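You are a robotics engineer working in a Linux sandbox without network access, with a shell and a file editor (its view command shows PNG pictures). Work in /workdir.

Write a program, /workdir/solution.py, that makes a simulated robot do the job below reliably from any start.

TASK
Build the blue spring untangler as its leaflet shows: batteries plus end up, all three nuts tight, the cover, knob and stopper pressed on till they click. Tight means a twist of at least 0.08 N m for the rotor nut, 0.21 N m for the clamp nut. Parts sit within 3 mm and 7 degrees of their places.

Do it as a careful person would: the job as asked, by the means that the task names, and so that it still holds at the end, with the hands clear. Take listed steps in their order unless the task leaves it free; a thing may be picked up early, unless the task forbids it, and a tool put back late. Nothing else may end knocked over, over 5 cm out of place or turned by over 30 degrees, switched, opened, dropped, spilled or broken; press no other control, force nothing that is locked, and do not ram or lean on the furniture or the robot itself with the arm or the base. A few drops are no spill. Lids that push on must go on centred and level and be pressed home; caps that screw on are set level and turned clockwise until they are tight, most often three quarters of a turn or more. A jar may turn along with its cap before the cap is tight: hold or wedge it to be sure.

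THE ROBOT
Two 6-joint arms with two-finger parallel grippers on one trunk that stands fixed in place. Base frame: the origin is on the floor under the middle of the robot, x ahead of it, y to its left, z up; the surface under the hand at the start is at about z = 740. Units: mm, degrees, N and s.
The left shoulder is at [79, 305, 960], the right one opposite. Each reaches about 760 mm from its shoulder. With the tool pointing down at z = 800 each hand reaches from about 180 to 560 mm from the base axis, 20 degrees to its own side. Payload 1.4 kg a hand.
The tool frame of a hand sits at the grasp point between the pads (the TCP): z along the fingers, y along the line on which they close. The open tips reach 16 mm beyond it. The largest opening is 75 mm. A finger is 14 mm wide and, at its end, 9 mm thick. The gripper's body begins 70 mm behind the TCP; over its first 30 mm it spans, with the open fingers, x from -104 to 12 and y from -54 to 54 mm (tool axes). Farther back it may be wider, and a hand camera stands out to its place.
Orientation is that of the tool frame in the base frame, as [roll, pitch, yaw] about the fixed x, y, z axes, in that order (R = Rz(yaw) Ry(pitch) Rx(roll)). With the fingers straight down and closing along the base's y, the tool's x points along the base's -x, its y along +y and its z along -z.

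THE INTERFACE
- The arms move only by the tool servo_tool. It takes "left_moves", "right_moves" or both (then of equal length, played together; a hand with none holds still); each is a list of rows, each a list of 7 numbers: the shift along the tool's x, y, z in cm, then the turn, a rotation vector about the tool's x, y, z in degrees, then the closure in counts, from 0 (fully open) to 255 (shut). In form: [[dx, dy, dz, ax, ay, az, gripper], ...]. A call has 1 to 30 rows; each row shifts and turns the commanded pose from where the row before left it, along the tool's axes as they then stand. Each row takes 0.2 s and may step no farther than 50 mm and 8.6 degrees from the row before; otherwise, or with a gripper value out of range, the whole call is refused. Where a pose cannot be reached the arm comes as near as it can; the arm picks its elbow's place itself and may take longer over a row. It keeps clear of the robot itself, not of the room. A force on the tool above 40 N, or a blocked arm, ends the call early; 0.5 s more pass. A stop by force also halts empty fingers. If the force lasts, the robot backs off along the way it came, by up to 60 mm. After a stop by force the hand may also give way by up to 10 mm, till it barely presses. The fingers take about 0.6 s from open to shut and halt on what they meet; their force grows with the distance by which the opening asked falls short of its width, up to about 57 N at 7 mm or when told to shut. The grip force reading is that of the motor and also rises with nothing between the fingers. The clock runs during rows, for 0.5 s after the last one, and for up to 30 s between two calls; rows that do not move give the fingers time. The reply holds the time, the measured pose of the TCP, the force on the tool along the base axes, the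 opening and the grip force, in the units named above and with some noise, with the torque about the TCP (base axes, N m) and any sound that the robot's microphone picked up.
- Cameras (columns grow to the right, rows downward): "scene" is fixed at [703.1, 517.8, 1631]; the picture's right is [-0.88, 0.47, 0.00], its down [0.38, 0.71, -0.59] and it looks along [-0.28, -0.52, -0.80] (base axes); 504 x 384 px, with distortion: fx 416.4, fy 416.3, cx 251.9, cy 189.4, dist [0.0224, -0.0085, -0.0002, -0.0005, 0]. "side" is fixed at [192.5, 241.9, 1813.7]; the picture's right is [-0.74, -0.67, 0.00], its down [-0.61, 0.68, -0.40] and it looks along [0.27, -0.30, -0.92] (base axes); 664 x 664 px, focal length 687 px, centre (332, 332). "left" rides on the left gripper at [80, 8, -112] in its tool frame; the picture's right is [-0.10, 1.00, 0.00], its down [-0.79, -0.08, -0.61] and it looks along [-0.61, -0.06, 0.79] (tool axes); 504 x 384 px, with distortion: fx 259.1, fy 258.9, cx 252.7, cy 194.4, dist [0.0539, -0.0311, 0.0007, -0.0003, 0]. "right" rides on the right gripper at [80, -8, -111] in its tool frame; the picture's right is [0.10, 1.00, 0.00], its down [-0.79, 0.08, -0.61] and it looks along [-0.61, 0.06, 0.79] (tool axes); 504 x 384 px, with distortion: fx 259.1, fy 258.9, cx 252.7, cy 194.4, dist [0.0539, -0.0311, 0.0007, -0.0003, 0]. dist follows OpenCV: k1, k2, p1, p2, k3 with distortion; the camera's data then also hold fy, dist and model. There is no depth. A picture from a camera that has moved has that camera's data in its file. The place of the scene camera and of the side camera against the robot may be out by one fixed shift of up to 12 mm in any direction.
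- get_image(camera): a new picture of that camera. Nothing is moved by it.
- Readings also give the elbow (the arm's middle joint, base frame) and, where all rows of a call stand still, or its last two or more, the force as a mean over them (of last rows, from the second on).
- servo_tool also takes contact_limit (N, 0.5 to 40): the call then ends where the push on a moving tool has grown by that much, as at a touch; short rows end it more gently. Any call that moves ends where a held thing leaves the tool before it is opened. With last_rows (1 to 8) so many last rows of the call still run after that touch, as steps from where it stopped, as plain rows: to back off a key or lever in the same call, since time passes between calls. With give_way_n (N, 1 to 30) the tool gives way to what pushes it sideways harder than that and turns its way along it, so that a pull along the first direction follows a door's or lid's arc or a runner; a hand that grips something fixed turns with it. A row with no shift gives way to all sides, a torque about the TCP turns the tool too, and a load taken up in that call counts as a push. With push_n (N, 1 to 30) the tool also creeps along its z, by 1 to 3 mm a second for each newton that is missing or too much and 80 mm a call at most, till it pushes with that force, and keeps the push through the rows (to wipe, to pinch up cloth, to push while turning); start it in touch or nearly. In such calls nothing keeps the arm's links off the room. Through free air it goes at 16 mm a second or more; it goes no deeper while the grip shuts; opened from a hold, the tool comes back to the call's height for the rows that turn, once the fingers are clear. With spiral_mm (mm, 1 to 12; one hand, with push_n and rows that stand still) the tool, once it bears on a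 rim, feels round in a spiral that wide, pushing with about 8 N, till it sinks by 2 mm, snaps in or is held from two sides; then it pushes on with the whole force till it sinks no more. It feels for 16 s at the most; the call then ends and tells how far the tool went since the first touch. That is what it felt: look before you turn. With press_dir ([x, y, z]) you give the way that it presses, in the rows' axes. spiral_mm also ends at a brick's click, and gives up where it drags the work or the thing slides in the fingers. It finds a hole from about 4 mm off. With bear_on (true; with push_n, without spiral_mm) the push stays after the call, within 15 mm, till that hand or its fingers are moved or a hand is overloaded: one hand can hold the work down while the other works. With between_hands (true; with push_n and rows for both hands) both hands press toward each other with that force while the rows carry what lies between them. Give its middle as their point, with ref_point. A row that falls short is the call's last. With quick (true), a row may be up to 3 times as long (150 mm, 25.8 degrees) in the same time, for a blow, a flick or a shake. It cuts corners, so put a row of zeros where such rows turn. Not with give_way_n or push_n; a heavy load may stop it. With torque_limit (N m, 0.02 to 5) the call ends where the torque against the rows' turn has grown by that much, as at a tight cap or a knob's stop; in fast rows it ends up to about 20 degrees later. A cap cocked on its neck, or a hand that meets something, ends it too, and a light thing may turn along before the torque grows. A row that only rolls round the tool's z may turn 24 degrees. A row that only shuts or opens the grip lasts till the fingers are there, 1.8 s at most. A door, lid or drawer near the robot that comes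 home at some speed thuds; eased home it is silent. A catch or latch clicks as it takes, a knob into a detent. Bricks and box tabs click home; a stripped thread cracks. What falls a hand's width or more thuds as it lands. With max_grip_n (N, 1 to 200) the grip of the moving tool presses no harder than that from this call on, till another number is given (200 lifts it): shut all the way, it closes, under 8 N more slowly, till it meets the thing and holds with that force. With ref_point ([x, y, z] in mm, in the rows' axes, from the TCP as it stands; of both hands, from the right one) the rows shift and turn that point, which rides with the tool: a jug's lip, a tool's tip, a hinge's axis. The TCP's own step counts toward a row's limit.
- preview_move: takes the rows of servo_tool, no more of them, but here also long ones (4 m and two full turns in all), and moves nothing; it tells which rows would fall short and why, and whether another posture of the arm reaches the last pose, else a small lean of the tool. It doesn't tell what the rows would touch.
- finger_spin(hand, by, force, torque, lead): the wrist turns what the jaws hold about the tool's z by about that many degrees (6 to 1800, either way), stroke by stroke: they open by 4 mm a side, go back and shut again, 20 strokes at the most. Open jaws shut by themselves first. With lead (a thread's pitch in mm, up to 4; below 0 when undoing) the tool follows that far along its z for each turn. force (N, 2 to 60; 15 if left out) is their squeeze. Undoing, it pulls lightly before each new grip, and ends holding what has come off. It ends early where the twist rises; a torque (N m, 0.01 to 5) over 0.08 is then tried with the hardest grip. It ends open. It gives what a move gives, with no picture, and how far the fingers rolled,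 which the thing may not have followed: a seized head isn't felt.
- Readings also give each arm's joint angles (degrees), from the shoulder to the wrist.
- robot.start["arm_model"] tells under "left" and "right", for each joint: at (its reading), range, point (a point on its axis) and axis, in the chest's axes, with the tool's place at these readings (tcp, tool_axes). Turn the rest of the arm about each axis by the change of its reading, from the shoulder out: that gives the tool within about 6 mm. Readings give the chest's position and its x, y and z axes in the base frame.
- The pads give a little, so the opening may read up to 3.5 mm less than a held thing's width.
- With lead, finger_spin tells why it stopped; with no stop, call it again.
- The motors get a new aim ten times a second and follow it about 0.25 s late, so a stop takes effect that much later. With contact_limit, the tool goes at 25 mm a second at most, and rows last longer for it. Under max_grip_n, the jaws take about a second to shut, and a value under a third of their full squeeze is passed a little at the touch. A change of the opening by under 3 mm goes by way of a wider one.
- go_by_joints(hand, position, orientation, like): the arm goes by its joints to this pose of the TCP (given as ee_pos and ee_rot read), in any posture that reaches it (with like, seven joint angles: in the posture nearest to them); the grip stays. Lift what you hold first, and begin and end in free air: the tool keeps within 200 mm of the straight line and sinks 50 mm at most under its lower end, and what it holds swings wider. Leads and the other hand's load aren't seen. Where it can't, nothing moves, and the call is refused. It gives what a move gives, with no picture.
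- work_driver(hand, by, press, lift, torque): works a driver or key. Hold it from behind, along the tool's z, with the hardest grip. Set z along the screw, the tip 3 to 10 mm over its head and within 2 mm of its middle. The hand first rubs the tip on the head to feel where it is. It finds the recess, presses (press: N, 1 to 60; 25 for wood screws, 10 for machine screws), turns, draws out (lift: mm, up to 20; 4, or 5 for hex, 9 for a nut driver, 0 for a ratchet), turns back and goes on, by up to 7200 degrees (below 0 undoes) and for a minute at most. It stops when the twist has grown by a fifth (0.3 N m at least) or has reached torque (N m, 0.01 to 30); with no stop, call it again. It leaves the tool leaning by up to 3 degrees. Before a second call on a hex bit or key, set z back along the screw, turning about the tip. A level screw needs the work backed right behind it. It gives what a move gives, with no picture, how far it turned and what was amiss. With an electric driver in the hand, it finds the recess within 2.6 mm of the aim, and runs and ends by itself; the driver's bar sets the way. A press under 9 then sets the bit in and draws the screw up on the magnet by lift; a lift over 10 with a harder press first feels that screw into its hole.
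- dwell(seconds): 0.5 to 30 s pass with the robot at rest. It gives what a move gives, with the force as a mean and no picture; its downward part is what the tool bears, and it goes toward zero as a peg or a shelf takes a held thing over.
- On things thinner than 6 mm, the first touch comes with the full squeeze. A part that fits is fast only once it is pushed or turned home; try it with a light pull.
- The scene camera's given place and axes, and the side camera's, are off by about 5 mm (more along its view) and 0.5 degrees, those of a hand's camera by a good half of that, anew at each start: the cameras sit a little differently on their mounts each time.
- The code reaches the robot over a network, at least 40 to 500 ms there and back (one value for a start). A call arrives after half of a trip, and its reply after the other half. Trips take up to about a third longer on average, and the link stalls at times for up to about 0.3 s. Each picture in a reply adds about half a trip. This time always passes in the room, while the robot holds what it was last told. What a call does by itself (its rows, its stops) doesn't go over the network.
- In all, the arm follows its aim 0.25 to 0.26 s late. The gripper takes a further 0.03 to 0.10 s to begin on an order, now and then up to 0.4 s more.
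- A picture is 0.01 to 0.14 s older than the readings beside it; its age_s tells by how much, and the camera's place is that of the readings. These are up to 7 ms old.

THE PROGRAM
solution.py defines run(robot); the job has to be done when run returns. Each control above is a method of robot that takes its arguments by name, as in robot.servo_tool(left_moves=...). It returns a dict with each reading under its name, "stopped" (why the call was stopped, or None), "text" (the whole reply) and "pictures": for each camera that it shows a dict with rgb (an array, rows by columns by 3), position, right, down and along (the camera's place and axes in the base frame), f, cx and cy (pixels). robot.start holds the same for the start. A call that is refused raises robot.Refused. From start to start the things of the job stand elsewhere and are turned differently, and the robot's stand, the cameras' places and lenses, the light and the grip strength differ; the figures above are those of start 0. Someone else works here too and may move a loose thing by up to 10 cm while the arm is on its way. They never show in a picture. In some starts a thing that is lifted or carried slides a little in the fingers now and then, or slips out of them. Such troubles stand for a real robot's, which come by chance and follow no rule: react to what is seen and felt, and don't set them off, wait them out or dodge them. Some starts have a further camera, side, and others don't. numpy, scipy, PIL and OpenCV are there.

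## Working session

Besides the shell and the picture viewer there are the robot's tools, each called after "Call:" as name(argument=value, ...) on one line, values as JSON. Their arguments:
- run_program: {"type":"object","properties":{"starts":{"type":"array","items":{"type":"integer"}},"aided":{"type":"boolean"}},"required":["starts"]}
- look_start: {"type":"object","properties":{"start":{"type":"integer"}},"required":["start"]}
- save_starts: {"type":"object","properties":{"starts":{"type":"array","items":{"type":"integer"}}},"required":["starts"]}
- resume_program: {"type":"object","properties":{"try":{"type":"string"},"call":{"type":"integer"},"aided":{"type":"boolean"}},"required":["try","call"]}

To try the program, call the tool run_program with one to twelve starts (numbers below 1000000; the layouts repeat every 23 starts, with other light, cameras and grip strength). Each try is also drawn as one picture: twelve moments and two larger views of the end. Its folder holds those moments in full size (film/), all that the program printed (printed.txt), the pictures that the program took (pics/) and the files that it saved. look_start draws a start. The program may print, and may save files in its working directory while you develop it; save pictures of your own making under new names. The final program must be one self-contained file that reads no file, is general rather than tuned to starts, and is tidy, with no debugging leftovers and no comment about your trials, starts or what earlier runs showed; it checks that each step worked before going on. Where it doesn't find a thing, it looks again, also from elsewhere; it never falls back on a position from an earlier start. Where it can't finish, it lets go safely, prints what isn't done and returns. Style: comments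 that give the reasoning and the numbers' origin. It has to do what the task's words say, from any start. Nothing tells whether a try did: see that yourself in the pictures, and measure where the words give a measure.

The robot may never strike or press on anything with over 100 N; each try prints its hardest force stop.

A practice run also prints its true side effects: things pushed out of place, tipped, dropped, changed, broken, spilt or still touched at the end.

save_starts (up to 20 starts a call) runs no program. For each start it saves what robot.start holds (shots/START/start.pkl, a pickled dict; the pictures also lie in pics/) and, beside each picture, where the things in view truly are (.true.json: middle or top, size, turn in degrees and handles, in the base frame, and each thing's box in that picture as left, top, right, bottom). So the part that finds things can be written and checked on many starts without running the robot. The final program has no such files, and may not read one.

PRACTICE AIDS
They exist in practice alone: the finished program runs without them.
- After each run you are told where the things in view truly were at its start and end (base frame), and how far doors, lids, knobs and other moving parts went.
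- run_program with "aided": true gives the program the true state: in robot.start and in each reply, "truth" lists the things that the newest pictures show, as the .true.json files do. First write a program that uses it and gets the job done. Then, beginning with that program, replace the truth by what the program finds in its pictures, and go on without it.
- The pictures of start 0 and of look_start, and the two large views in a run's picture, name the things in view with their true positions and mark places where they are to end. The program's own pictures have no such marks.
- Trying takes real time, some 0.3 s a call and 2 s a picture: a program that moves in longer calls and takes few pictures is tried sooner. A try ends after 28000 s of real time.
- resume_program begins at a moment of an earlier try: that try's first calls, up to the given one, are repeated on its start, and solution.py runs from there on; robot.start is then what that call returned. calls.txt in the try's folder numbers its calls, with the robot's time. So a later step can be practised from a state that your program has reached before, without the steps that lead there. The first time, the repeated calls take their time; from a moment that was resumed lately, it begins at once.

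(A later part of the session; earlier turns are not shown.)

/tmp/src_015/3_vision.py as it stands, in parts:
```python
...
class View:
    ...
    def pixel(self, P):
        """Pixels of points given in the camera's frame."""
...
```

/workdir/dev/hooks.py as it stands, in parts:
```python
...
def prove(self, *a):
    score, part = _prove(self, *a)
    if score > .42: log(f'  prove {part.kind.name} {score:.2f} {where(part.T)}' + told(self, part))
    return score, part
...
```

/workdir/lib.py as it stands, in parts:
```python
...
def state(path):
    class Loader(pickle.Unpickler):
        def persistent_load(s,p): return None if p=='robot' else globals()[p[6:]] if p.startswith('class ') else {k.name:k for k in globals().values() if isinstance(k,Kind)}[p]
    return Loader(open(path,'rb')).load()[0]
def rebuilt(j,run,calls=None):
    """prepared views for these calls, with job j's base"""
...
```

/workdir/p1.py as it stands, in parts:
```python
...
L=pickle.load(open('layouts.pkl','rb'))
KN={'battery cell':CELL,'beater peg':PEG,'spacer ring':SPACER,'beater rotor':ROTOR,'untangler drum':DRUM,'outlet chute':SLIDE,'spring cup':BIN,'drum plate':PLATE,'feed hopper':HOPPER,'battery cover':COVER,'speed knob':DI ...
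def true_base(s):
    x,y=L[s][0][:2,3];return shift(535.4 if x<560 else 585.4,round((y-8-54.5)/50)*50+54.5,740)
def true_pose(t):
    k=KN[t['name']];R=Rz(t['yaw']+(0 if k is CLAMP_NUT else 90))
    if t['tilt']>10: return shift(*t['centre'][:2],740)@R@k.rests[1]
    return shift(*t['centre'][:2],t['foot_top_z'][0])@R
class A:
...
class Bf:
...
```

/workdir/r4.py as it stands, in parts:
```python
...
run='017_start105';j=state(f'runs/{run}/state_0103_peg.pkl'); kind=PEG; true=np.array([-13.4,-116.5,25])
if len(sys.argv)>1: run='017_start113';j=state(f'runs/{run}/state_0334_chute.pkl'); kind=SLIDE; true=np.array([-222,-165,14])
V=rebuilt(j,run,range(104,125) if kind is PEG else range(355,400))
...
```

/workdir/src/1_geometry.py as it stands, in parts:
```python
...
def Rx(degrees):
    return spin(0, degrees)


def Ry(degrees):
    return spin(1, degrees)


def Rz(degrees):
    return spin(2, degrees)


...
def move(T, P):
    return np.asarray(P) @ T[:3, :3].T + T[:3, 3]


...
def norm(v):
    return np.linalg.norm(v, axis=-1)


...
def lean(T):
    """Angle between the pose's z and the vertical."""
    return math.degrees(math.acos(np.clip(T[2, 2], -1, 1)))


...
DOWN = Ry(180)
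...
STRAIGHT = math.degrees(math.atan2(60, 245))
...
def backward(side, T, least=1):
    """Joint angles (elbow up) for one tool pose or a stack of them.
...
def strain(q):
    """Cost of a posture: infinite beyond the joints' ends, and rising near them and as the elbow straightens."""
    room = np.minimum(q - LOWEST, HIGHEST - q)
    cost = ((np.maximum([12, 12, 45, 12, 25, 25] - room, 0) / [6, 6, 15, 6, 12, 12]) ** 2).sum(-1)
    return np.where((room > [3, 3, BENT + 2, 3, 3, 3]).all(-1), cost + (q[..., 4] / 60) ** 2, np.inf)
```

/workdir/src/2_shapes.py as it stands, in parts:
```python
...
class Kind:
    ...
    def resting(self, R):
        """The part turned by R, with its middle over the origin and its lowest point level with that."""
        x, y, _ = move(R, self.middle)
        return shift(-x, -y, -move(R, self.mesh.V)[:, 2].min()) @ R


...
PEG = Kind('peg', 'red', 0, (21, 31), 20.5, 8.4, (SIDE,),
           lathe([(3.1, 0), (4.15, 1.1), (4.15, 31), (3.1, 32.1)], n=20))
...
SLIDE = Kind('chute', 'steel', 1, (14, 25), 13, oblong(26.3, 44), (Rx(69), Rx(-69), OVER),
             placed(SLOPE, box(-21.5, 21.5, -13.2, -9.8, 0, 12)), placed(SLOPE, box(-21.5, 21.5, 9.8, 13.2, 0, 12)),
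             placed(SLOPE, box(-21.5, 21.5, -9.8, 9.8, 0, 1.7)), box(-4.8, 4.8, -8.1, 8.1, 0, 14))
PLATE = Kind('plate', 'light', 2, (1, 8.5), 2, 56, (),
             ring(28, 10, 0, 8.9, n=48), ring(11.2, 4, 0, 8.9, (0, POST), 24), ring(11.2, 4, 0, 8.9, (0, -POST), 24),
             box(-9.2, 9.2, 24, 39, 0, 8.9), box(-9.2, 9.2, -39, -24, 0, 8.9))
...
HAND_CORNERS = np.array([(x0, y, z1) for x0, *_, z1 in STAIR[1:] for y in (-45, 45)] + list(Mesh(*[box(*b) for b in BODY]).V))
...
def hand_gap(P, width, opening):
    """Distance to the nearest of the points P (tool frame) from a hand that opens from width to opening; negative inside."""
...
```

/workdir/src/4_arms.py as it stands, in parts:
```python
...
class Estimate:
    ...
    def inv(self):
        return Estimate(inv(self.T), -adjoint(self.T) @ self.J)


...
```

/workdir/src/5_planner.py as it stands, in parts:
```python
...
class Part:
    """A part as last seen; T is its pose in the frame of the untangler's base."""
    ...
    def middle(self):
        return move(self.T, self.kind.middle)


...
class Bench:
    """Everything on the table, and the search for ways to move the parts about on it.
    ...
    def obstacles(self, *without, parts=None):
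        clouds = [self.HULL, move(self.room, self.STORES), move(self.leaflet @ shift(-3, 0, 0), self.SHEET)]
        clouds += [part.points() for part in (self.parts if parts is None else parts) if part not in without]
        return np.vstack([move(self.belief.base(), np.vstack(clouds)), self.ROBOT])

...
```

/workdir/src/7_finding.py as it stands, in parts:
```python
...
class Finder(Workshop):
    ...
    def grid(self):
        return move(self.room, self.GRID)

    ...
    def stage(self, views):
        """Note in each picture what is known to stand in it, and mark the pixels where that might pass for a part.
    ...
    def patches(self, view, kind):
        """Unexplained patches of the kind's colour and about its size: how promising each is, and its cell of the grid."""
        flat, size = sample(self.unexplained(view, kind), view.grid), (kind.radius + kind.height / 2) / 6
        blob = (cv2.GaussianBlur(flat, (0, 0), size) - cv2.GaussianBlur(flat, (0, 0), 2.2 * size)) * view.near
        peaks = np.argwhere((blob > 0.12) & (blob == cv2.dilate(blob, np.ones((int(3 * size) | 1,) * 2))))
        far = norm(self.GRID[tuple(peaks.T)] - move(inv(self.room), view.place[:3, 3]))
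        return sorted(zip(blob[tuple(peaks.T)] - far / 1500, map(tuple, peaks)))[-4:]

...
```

View /workdir/v/a.png

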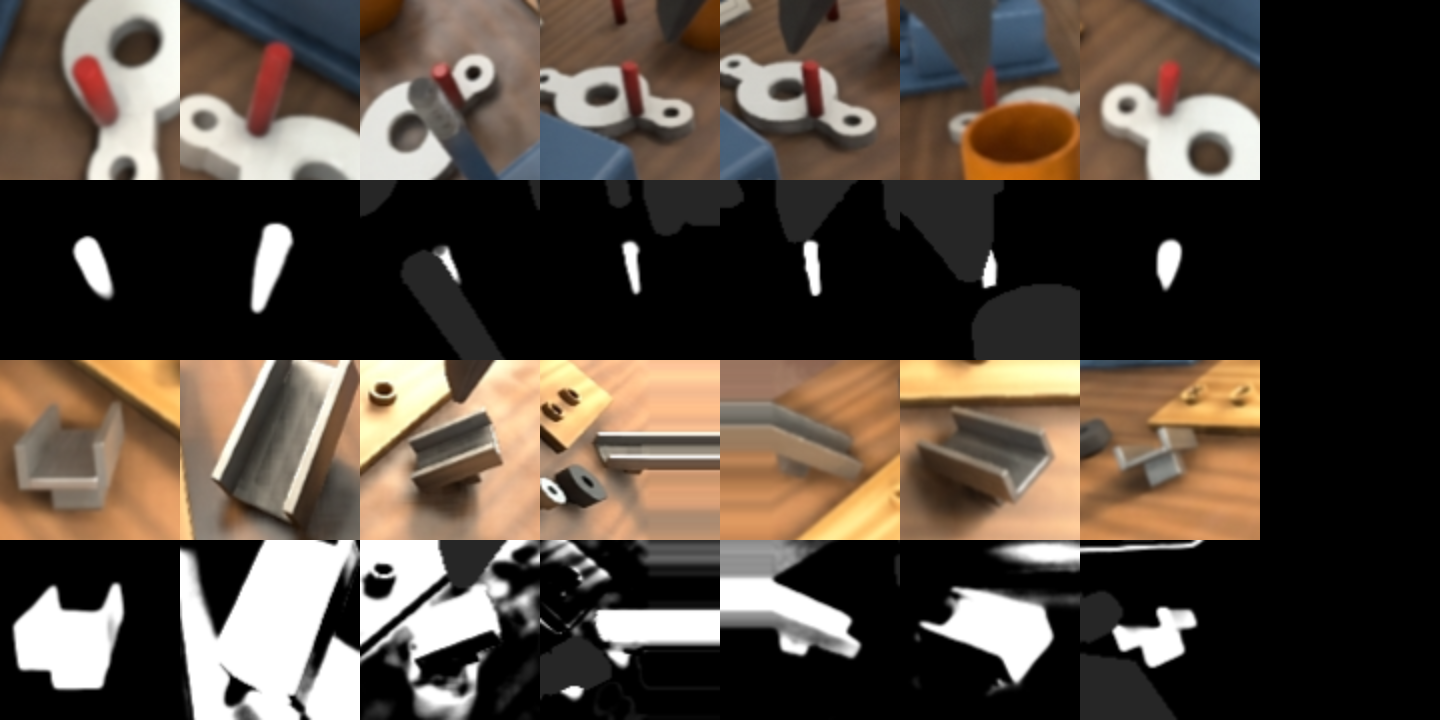

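```bash
cd /workdir && cat > r5.py <<'EOF'
from lib import *
j=state('runs/017_start105/state_0103_peg.pkl'); print([(p.kind.name,p.T[:3,3]) for p in j.parts if p.kind in (PLATE,PEG)])
run='017_start113';j=state(f'runs/{run}/state_0334_chute.pkl'); kind=SLIDE; true=np.array([-222,-165,14])
V=rebuilt(j,run,range(355,395)); j.parts=[p for p in j.parts if p.kind is not kind]; j.stage(V)
SLIDE.rests+= [SLIDE.resting(Ry(-32.2)),SLIDE.resting(Ry(44.3))]
for v in V:
    uv=v.pixel(move(inv(v.place),true))
    for s,c in j.patches(v,kind):
        if norm(v.grid[c]-uv)<25:
            sc,p=j.prove(kind,v,c,V); print(v.call,round(sc,2),p and (p.T[:3,3],round(lean(p.T))))
EOF
python3 r5.py
cat > p4.py <<'EOF'
from p1 import *
from scipy.spatial import cKDTree
s=int(sys.argv[1]);B=true_base(s);b=Bench(Bf(B),[A(1),A(-1)])
b.parts=[Part(KN[t['name']],inv(B)@true_pose(t)) for t in L[s][1]]
for p in b.parts:
    if not(30<p.T[0,3]<130 and -100<p.T[1,3]<160): continue
    print(s,B[:2,3],p.kind.name,p.T[:3,3],round(lean(p.T)))
    rng=np.random.default_rng(0);n=60000;k=p.kind;w=max(k.widths.values())
    h,t,r=rng.uniform(-120,120,n),rng.uniform(-20,75,n),rng.uniform(-60,60,n)
    T=Rz(h)@Rx(r)@Ry(-t)@DOWN
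    pad=np.c_[rng.uniform(-5,5,n),np.zeros(n),rng.uniform(6,14,n)]
    c=move(B@p.T,[0,0,k.zone[1]-2]) if lean(p.T)<10 else move(B,p.middle())
    T[:,:3,3]=c-np.einsum('nij,nj->ni',T[:,:3,:3],pad)
    ob=b.obstacles(p);ob=ob[norm(ob-c)<260]
    for side in (1,-1):
        q=backward(side,T);ok=np.flatnonzero(np.isfinite(strain(q)));res=[]
        for i in ok[:2500]:
            low=min((move(T[i],HAND_CORNERS))[:,2].min(),T[i,2,3]+16*T[i,2,2]-abs(T[i,2,0])*7-abs(T[i,2,1])*(w/2+13))-740
            if low<1: continue
            g=hand_gap(move(inv(T[i]),ob),w,w+8)
            if g>0: res.append((min(g,low+2),h[i],t[i],r[i],q[i,2]-STRAIGHT))
        res=np.array(res).reshape(-1,5);print('  side',side,len(ok),len(res))
        for lo,hi in ((0,6),(6,15),(15,25),(25,40),(40,60)):
            x=res[(abs(res[:,3])>=lo)&(abs(res[:,3])<hi)]
            if len(x): print('     roll',lo,hi,len(x),'gap,head,tilt,roll,bend',x[np.argsort(-x[:,0])[:3]].tolist().__repr__()[:0],*np.round(x[np.argsort(-x[:,0])[:3]]))
EOF
for s in 1 3 5; do python3 p4.py $s; done
```

```text
[('plate', array([  12.5, -119.3,   25.7])), ('peg', array([  -3.6, -128.8,   25.7])), ('peg', array([  62.3, -211.1,    0. ]))]
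361 0.76 (array([-234.5, -168.5,    6.9]), 43)
367 0.34 (array([-227.4, -167.8,   -0.6]), 0)
371 0.73 (array([-233.4, -168.1,    5. ]), 30)
377 0.72 (array([-233.6, -168.2,    5.3]), 31)
391 0.76 (array([-233.6, -167.6,    5.7]), 31)
393 0.73 (array([-234.6, -169.2,    6.5]), 43)
1 [585.4 -95.5] peg [77.6 27.5  0. ] 0
  side 1 6440 0
  side -1 15055 1
     roll 15 25 1 gap,head,tilt,roll,bend  [ 1. -1. 34. 18. 25.]
3 [535.4   4.5] clamp nut [ 90.6 -13.5   0. ] 0
  side 1 14778 0
  side -1 16031 0
```

```bash
cd /workdir && wc -l src/*.py && cat src/1_geometry.py src/2_shapes.py
```

```text
   178 src/1_geometry.py
   253 src/2_shapes.py
   201 src/3_vision.py
   232 src/4_arms.py
   405 src/5_planner.py
   303 src/6_workshop.py
   300 src/7_finding.py
   389 src/8_job.py
  2261 total
"""Build the spring untangler with two soft arms, guided by the two hand cameras.

The arms read their own pose some millimetres and degrees wrong, while the parts fit with about half a
millimetre to spare. So whatever matters is measured in pictures: shapes of the base, the parts and the
fingers are laid on the edges that a camera sees, and one Kalman filter keeps what that tells about the
arms and the part in hand. One hand works; the other looks on from the side, which gives the depth that
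the working hand's camera lacks. Units: mm, degrees, N. Poses are 4 x 4 matrices in the robot's base frame.
"""
import copy
import math

import cv2
import numpy as np
from scipy.spatial import cKDTree
from scipy.spatial.transform import Rotation

TABLE = 740.0


class Setback(Exception):
    """Something did not go as planned; the step is to be taken up anew from what can be seen."""


class Hopeless(Exception):
    """The job can't be finished."""


# ---------------------------------------------------------------- poses

def spin(axis, degrees):
    a, i, j = np.radians(degrees), (axis + 1) % 3, (axis + 2) % 3
    T = np.zeros(np.shape(a) + (4, 4))
    T[..., axis, axis] = T[..., 3, 3] = 1
    T[..., i, i] = T[..., j, j] = np.cos(a)
    T[..., j, i], T[..., i, j] = np.sin(a), -np.sin(a)
    return T


def Rx(degrees):
    return spin(0, degrees)


def Ry(degrees):
    return spin(1, degrees)


def Rz(degrees):
    return spin(2, degrees)


def shift(x, y, z):
    return pose(np.eye(3), (x, y, z))


def up(z):
    return shift(0, 0, z)


def pose(R, p):
    T = np.eye(4)
    T[:3, :3], T[:3, 3] = R, p
    return T


def inv(T):
    return pose(T[:3, :3].T, -T[:3, :3].T @ T[:3, 3])


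def move(T, P):
    return np.asarray(P) @ T[:3, :3].T + T[:3, 3]


def twist(x):
    """Pose from a shift (mm) and a rotation vector (rad)."""
    return pose(cv2.Rodrigues(np.array(x[3:], float))[0], x[:3])


def untwist(T):
    return np.concatenate([T[:3, 3], cv2.Rodrigues(T[:3, :3])[0][:, 0]])


def adjoint(T):
    """Takes a twist from the frame T to the frame that T is given in."""
    R = T[:3, :3]
    return np.block([[R, np.cross(T[:3, 3], R.T).T], [np.zeros((3, 3)), R]])


def spread(mm, degrees):
    """Covariance of a twist whose six errors are independent."""
    return np.diag(np.r_[np.ones(3) * mm, np.radians(np.ones(3) * degrees)] ** 2)


def norm(v):
    return np.linalg.norm(v, axis=-1)


def unit(v):
    return v / (norm(v)[..., None] + 1e-12)


def wrap(degrees, period=360):
    return (degrees + period / 2) % period - period / 2


def bearing(v):
    return math.degrees(math.atan2(v[1], v[0]))


def lean(T):
    """Angle between the pose's z and the vertical."""
    return math.degrees(math.acos(np.clip(T[2, 2], -1, 1)))


# ---------------------------------------------------------------- the arm's links
# Lengths and ranges are those of robot.start["arm_model"]. The six joints that move are, in this order:
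# shoulder yaw, shoulder pitch, elbow, wrist pitch, wrist side tilt, roll.

DOWN = Ry(180)
UPPER_ARM, FOREARM = 264.0, math.hypot(245, 60)
STRAIGHT = math.degrees(math.atan2(60, 245))
BENT = 19  # with the elbow any straighter the arm stays short of its aim, and its friction reads as a large force
LOWEST = np.array([-148, -88, STRAIGHT, -88, -88, -118])
HIGHEST = np.array([148, 118, 175, 88, 88, 118])
AXES = (2, 1, 1, 1, 0, 2)
LINKS = (np.eye(4), shift(20, 0, 0), up(264) @ Ry(-90), shift(245, 0, 60) @ Ry(-90), up(-74), np.eye(4))
TOOL = shift(-44, 0, -166.3) @ DOWN


def shoulder(side):
    """side is 1 for the left arm and -1 for the right."""
    return np.array([60.0, 300.0 * side, 960.0])


def chain(side, q):
    """Frames of the six joints and of the tool."""
    frames = [shift(*shoulder(side))]
    for link, axis, angle in zip(LINKS, AXES, q):
        frames.append(frames[-1] @ link @ spin(axis, angle))
    return frames[1:] + [frames[-1] @ TOOL]


def forward(side, q):
    return chain(side, q)[-1]


def backward(side, T, least=1):
    """Joint angles (elbow up) for one tool pose or a stack of them.

    An arm that is too short by up to 10 mm points at the pose with its elbow bent by least degrees; beyond that, NaN.
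    """
    F = T @ inv(TOOL)
    W = F[..., :3, 3] - shoulder(side)
    yaw = np.degrees(np.arctan2(W[..., 1], W[..., 0]))
    M = Rz(-yaw) @ F
    pitch = np.arctan2(M[..., 0, 2], M[..., 2, 2])
    r, z = norm(W[..., :2]) - 20 + 74 * np.sin(pitch), W[..., 2] + 74 * np.cos(pitch)
    c = (r * r + z * z - UPPER_ARM ** 2 - FOREARM ** 2) / (2 * UPPER_ARM * FOREARM)
    c = np.where((c > -1) & (c < 1.075), np.minimum(c, math.cos(math.radians(least))), np.nan)
    bend = np.arccos(c)
    upper = np.degrees(np.arctan2(r, z) - np.arctan2(FOREARM * np.sin(bend), UPPER_ARM + FOREARM * c))
    elbow = np.degrees(bend) + STRAIGHT
    return np.stack([yaw, upper, elbow, 180 + np.degrees(pitch) - upper - elbow,
                     -np.degrees(np.arcsin(np.clip(M[..., 1, 2], -1, 1))),
                     np.degrees(np.arctan2(M[..., 1, 0], M[..., 1, 1]))], -1)


def jacobian(side, q, point):
    """Shift of a point that rides with the tool (mm) and turn of the tool (rad) per radian of each joint."""
    frames = chain(side, q)
    axes = np.array([F[:3, axis] for F, axis in zip(frames, AXES)])
    return np.vstack([np.cross(axes, point - np.array(frames)[:6, :3, 3]).T, axes.T])


def strain(q):
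    """Cost of a posture: infinite beyond the joints' ends, and rising near them and as the elbow straightens."""
    room = np.minimum(q - LOWEST, HIGHEST - q)
    cost = ((np.maximum([12, 12, 45, 12, 25, 25] - room, 0) / [6, 6, 15, 6, 12, 12]) ** 2).sum(-1)
    return np.where((room > [3, 3, BENT + 2, 3, 3, 3]).all(-1), cost + (q[..., 4] / 60) ** 2, np.inf)


# ---------------------------------------------------------------- meshes

class Mesh:
    """Triangles (for what hides what), edges (for what shows in a picture) and points (for what is in the way).

    A piece is (corners, triangles) or (corners, triangles, tone); tone is its brightness against the
    other pieces: 0 where that can't be told, as on bright steel, and -1 where only the outline is known.
    """

    def __init__(self, *pieces):
        first = np.cumsum([0] + [len(p[0]) for p in pieces])
        self.V = np.vstack([p[0] for p in pieces])
        F = np.vstack([p[1] + n for p, n in zip(pieces, first)])
        tone = np.concatenate([np.full(len(p[1]), p[2] if len(p) > 2 else 1.0) for p in pieces])
        N = np.cross(self.V[F[:, 1]] - self.V[F[:, 0]], self.V[F[:, 2]] - self.V[F[:, 0]])
        real = norm(N) > 1e-6
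        self.F, self.N, self.tone, self.stuff = F[real], unit(N[real]), tone[real], np.zeros(real.sum(), int)
        sides = {}
        for k, (a, b, c) in enumerate(self.F.tolist()):
            for pair in ((a, b), (b, c), (c, a)):
                sides.setdefault(tuple(sorted(pair)), []).append(k)
        E = np.array([pair + tuple(faces) for pair, faces in sides.items() if len(faces) == 2])
        bend = (self.N[E[:, 2]] * self.N[E[:, 3]]).sum(1)
        self.E, self.crease = E[bend < 0.99995], bend[bend < 0.99995] < 0.6

    def at(self, T):
        other = copy.copy(self)
        other.V, other.N = move(T, self.V), self.N @ T[:3, :3].T
        return other

    def __add__(self, other):
        both, v, f = copy.copy(self), len(self.V), len(self.F)
        for name, offset in dict(V=0, F=v, N=0, tone=0, stuff=self.stuff.max() + 1, E=[v, v, f, f]).items():
            setattr(both, name, np.concatenate([getattr(self, name), getattr(other, name) + offset]))
        both.crease = np.concatenate([self.crease, other.crease])
        return both

    def points(self, step):
        """Points on the surface about step apart; corners and edges come first, so thinning keeps them."""
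        A, B = self.V[self.E[:, 0]], self.V[self.E[:, 1]]
        tri, rng = self.V[self.F], np.random.default_rng(0)
        area = norm(np.cross(tri[:, 1] - tri[:, 0], tri[:, 2] - tri[:, 0])) / 2
        e = rng.choice(len(A), int(3 * norm(B - A).sum() / step), p=norm(B - A) / norm(B - A).sum())
        f = rng.choice(len(tri), int(4 * area.sum() / step ** 2), p=area / area.sum())
        P = np.vstack([self.V, A[e] + (B - A)[e] * rng.random((len(e), 1)),
                       np.einsum('ni,nij->nj', rng.dirichlet([1, 1, 1], len(f)), tri[f])])
        return P[np.unique(np.floor(P / step) @ [1, 1e3, 1e6], return_index=True)[1]]


def loft(rings, closed=True, tube=False):
    """Skin over rings that run anticlockwise, from the bottom up the outside."""
    m, n, F = len(rings), len(rings[0]), []
    for i in range(m if tube else m - 1):
        for j in range(n if closed else n - 1):
            a, b, c, d = i * n + j, i * n + (j + 1) % n, (i + 1) % m * n + (j + 1) % n, (i + 1) % m * n + j
            F += [(a, b, c), (a, c, d)]
    if not tube:
        for j in range(1, n - 1):
            F += [(0, j + 1, j), ((m - 1) * n, (m - 1) * n + j, (m - 1) * n + j + 1)]
    elif not closed:
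        for i in range(1, m - 1):
            F += [(0, i * n, (i + 1) * n), (n - 1, (i + 2) * n - 1, (i + 1) * n - 1)]
    return np.vstack(rings).astype(float), np.array(F)


def lathe(profile, at=(0, 0), tube=False, n=32, arc=None):
    """A profile of (radius, height) turned about an upright axis."""
    a = np.radians(np.linspace(*arc, n) if arc else np.arange(n) * 360 / n)
    rings = [np.c_[at[0] + r * np.cos(a), at[1] + r * np.sin(a), np.full(n, z)] for r, z in profile]
    return loft(rings, not arc, tube)


def block(x0, x1, y0, y1, profile, corner=0.0, tube=False):
    """A rectangle swept along a profile of (inset, height), with round corners if asked."""
    rings = []
    for inset, z in profile:
        r = max(corner - inset, 0.05) if corner else 0.0
        rings.append([(x - sx * (inset + r) + r * math.cos(a), y - sy * (inset + r) + r * math.sin(a), z)
                      for k, (x, y, sx, sy) in enumerate(((x1, y1, 1, 1), (x0, y1, -1, 1),
                                                          (x0, y0, -1, -1), (x1, y0, 1, -1)))
                      for a in (np.radians(90 * k + np.linspace(0, 90, 4)) if corner else [0.0])])
    return loft(rings, True, tube)


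def box(x0, x1, y0, y1, z0, z1):
    return block(x0, x1, y0, y1, [(0, z0), (0, z1)])


def soft_box(x0, x1, y0, y1, z0, z1, radius):
    """A box whose upright and upper edges are rounded."""
    top = [(radius * (1 - math.cos(a)), z1 - radius * (1 - math.sin(a))) for a in np.radians([0, 30, 60, 90])]
    return block(x0, x1, y0, y1, [(0, z0)] + top, radius)


def frame(x, y, a, b, z0, z1, wall):
    """A wall round a rectangle of half sides a and b, with a 1 mm lead-in."""
    return block(x - a, x + a, y - b, y + b, [(0, z0), (0, z1), (wall - 1, z1), (wall, z1 - 1), (wall, z0)], tube=True)


def rod(radius, z0, z1, at=(0, 0), n=16):
    return lathe([(radius, z0), (radius, z1 - 0.8), (radius - 0.8, z1)], at, n=n)


def ring(outer, inner, z0, z1, at=(0, 0), n=32, arc=None):
    return lathe([(outer, z0), (outer, z1), (inner + 0.6, z1), (inner, z1 - 0.6), (inner, z0)], at, True, n, arc)


def toned(tone, piece):
    return piece + (tone,)


def placed(T, piece):
    return move(T, piece[0]), piece[1]


# ---------------------------------------------------------------- the kit
# All sizes were measured by fitting these shapes to pictures of the kit. The base's frame lies on the
# table under the rotor's shaft, with x toward the leaflet; a part's frame lies in the middle of its
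# underside and is turned like the base's once the part is in.

CELLS, KNOB, CUP, CHUTE, POST, SOCKET = (4.4, 102.3), (-81.5, 94.2), -90.2, -49.0, 45.0, 16.0
DECK, HOUSING = 10.0, 55.9

BASE = Mesh(soft_box(-118, 44.7, -65.8, 132.4, 0, DECK, 1.5),
            soft_box(-59.4, 37.4, -58, 58, DECK, HOUSING, 4.1),
            soft_box(-104.2, -58, 70.2, 119.8, DECK, 28.5, 4.9),
            toned(0, rod(2.6, 28.5, 37.9, KNOB, 12)),
            block(-32.4, 41.2, 81.5, 123.3, [(0, DECK), (0, 35.6), (4.5, 35.6), (4.5, DECK)], tube=True),
            toned(0.35, frame(*CELLS, 32.3, 16.4, DECK, 42.7, 2.6)),
            toned(0.35, box(2.9, 5.9, 89.8, 115, DECK, 42.2)),
            frame(CUP, 0, 24.7, 26.7, DECK, 14.8, 3.4),
            frame(CHUTE, 0, 8.5, 11.6, HOUSING, 63.2, 3.5),
            toned(0, rod(3.8, HOUSING, 141.9, (0, POST))),
            toned(0, rod(3.8, HOUSING, 141.9, (0, -POST))),
            toned(0, block(-3.8, 3.8, -5.4, 5.4, [(0, HOUSING), (0, 73.7), (1, 74.7)])),
            toned(0, rod(2.8, 74.7, 86.8, n=12)),
            ring(31.9, 27.3, HOUSING, 63.5, n=28, arc=(-150, 150)))

# What else stands on the bench, in the base's frame: the bench top, the stretch of it where the parts
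# lie, the parts' wooden tray, and (drawn large) the twine, the spools and the next kit.
BENCH, AREA, TRAY = (-262, 300, -430, 420), (-275, 240, -415, 435), (-193, -59, -250, -106)
TRAY_TOP = 9.0
FURNITURE = Mesh(box(*TRAY, 0, TRAY_TOP + 1), lathe([(58, 0), (58, 60)], (258, 338), n=16),
                 box(230, 320, -520, -205, 0, 90), box(-140, 110, -600, -440, 0, 130))
LEAFLET, LEAFLET_PLACE = Mesh(placed(Ry(22), box(0, 4, -205, 205, 0, 330))), shift(118, 35, 0)


class Kind:
    """A sort of part: its shape, its colour, and how it may be held and may lie.

    fold: how many turns about z leave it the same (0: all). zone: the heights between which pads find a hold.
    floor: the fingers stay above this. widths: how wide it is for each heading of the hand (degrees from the
    part's x) that finds a hold; one number if all do. rests: how it can lie besides standing.
    flat: how far from its middle a flat side still gives a hold. bare: above this height it is bare metal.
    """

    def __init__(self, name, colour, fold, zone, floor, widths, rests, *pieces, flat=0, bare=99):
        self.name, self.colour, self.fold, self.zone, self.floor, self.flat = name, colour, fold, zone, floor, flat
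        self.widths = widths if isinstance(widths, dict) else dict.fromkeys(range(0, 360, 10), widths)
        self.mesh = Mesh(*pieces)
        self.points, self.bare = self.mesh.points(3), bare
        self.height, self.radius = self.mesh.V[:, 2].max(), norm(self.mesh.V[:, :2]).max()
        self.middle = np.array([0, 0, self.height / 2])
        self.rests = [self.resting(R) for R in (np.eye(4),) + rests]

    def painted(self, T):
        """Which faces show the kind's colour; the upright faces of steel mirror the table."""
        return self.mesh.N @ T[2, :3] > 0.5 if self.colour == 'steel' else self.mesh.V[self.mesh.F, 2].min(1) < self.bare

    def resting(self, R):
        """The part turned by R, with its middle over the origin and its lowest point level with that."""
        x, y, _ = move(R, self.middle)
        return shift(-x, -y, -move(R, self.mesh.V)[:, 2].min()) @ R


def oblong(across_y, across_x):
    return {0: across_y, 90: across_x, 180: across_y, 270: across_x}


SIDE, OVER = Ry(90), Ry(180)
SLOPE = shift(-0.7, 0, 13.2) @ Ry(-6.2)
CELL = Kind('battery', 'green', 0, (33, 47), 35, 25.2, (SIDE, OVER),
            toned(0.5, lathe([(11.8, 0), (12.6, 0.8), (12.6, 37.2)])),
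            rod(12.62, 37.2, 48.3, n=32), lathe([(3.2, 48.3), (3.2, 50)], n=12), bare=37)
DIAL = Kind('speed knob', 'yellow', 0, (3, 15.5), 3, 25.6, (SIDE,),
            lathe([(12.7, 0), (12.7, 15.8), (11.2, 17.3)]))
COVER = Kind('battery cover', 'dark', 2, (6, 26), 8, {0: 39.8, 180: 39.8}, (Rx(90),),
             box(-36.5, 36.5, -19.9, 19.9, 0, 27.3), flat=28)
SPACER = Kind('spacer', 'yellow', 0, (1, 9.5), 2, 23.6, (),
              ring(11.7, 7.2, 0, 9.9))
ROTOR = Kind('rotor', 'light', 2, (1, 8.5), 2, 45.5, (),
             toned(0, lathe([(22.75, 0), (22.75, 8.9)], n=48)), box(-4.1, 4.1, -5.4, 5.4, 8.9, 8.95),
             *[toned(0, ring(7.1, 4.4, 8.9, 15.8, (0, y), 20)) for y in (SOCKET, -SOCKET)])
ROTOR_NUT = Kind('rotor nut', 'steel', 0, (8, 17.5), 10, 17.8, (SIDE, OVER),
                 toned(0.7, lathe([(6.3, 0), (6.3, 7.6)], n=20)), ring(8.9, 2.6, 7.6, 18, n=24))
PEG = Kind('peg', 'red', 0, (21, 31), 20.5, 8.4, (SIDE,),
           lathe([(3.1, 0), (4.15, 1.1), (4.15, 31), (3.1, 32.1)], n=20))
BIN = Kind('cup', 'purple', 2, (16, 35), 14, oblong(46, 42), (SIDE, Rx(90), OVER),
           block(-21, 21, -23, 23, [(0, 0), (0, 36.5), (2.9, 36.5), (2.9, 2)], 5.3, True), box(-18, 18, -20, 20, 0, 2), flat=10)
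DRUM = Kind('drum', 'yellow', 1, (38, 58), 38, 54, (),
            lathe([(27, 0), (27, 59.6), (23.5, 59.6), (23.5, 0)], tube=True, n=48), box(-32, -23.5, -12.5, 12.5, 0, 6.3),
            toned(0, lathe([(27.05, 18.4), (27.05, 35.5), (23.45, 35.5), (23.45, 18.4)], tube=True, n=9, arc=(151, 209))))
SLIDE = Kind('chute', 'steel', 1, (14, 25), 13, oblong(26.3, 44), (Rx(69), Rx(-69), OVER),
             placed(SLOPE, box(-21.5, 21.5, -13.2, -9.8, 0, 12)), placed(SLOPE, box(-21.5, 21.5, 9.8, 13.2, 0, 12)),
             placed(SLOPE, box(-21.5, 21.5, -9.8, 9.8, 0, 1.7)), box(-4.8, 4.8, -8.1, 8.1, 0, 14))
PLATE = Kind('plate', 'light', 2, (1, 8.5), 2, 56, (),
             ring(28, 10, 0, 8.9, n=48), ring(11.2, 4, 0, 8.9, (0, POST), 24), ring(11.2, 4, 0, 8.9, (0, -POST), 24),
             box(-9.2, 9.2, 24, 39, 0, 8.9), box(-9.2, 9.2, -39, -24, 0, 8.9))
CLAMP_NUT = Kind('clamp nut', 'dark', 0, (5, 16.3), 4, 28, (SIDE, OVER),
                 lathe([(9, 0), (9, 4.6)], n=24), lathe([(13.5, 4.6), (13.5, 16.7)]),
                 toned(0.3, lathe([(3.85, 16.7), (3.85, 16.75)], n=16)))
HOPPER = Kind('hopper', 'red', 0, (32.5, 41.5), 26, 46.7, (Ry(68), OVER),
              lathe([(8.6, 0), (9.5, 1), (9.5, 7.8), (13.4, 7.8), (13.4, 12), (12.4, 12), (23.35, 32), (23.35, 42),
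                     (20.2, 42), (20.2, 32), (6.6, 12), (6.6, 0)], tube=True, n=40))
STOPPER = Kind('stopper', 'dark', 0, (14, 25), 11, 14.8, (),
               lathe([(19.6, 0), (19.6, 6)]), lathe([(23.5, 6), (23.5, 9)], n=48), lathe([(6.4, 9), (7.6, 25.3)], n=24))


# ---------------------------------------------------------------- the hand
# A finger's cross sections as the hand's camera shows them: (z, front x, back x, thickness), in the tool's frame.

FINGER = ((-56, 9.7, -77, 22.8), (-35, 6.6, -44.3, 16.9), (-12, 6.9, -26.3, 7), (7, 6.2, -13.3, 4), (16.1, 5.9, -6.8, 2.5))
FINGERS = [Mesh(toned(-1, loft([np.array([(a, s * 0.4, z), (a, s * (0.4 + t), z), (b, s * (0.4 + t / 2), z), (b, s * 0.4, z)])[::s]
                                for z, a, b, t in FINGER]))) for s in (1, -1)]
PALM = Mesh(box(-104, 12, -56, 56, -100, -56), lathe([(32, -200), (32, -100)], (-44, 0), n=10),
            box(12, 92, -20, 20, -125, -98))
# To the touch the hand is larger than it looks. Felt out with a rod, a finger is a stair of boxes; then come
# the body, the motor and the camera. Each is (x0, x1, y0, y1, z0, z1), a finger's with y counted from its pad.
STAIR = np.array([(-7, 7, 0, 9, 4, 16), (-31, 7, 0, 11.5, -14.5, 4), (-52, 7, 0, 17.5, -34.5, -14.5), (-81, 10, 0, 25, -54, -34.5)])
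BODY = np.array([(-112, 12, -56, 56, -100, -54), (-76, -12, -32, 32, -200, -100), (12, 92, -20, 20, -124, -100)])
# the forearm and the wrist, drawn large, in the frames of the elbow and the wrist's pitch
FOREARM_MESH, WRIST_MESH = Mesh(box(0, 290, -42, 42, 15, 100)), Mesh(box(-50, 50, -55, 55, -110, 40))
# the robot's own slab under the shoulders, as the fixed cameras show it
SLAB = Mesh(box(100, 184, -435, 435, 838, 884))
# besides the tips, these can be lowest
HAND_CORNERS = np.array([(x0, y, z1) for x0, *_, z1 in STAIR[1:] for y in (-45, 45)] + list(Mesh(*[box(*b) for b in BODY]).V))


def fingers(width):
    return FINGERS[0].at(shift(0, width / 2, 0)) + FINGERS[1].at(shift(0, -width / 2, 0))


def hand_gap(P, width, opening):
    """Distance to the nearest of the points P (tool frame) from a hand that opens from width to opening; negative inside."""
    P, least = P[(np.abs(P - [-10, 0, -92]) < [130, 95, 140]).all(1)], 30.0
    P[:, 1] = np.abs(P[:, 1])
    for solid in np.vstack([STAIR + np.array([0, 0, width, opening, 0, 0]) / 2, BODY]):
        gaps = np.maximum(solid[::2] - P, P - solid[1::2])
        gaps = gaps[gaps.max(1) < least]
        least = (norm(np.maximum(gaps, 0)) + np.minimum(gaps.max(1), 0)).min(initial=least)
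    return least
```

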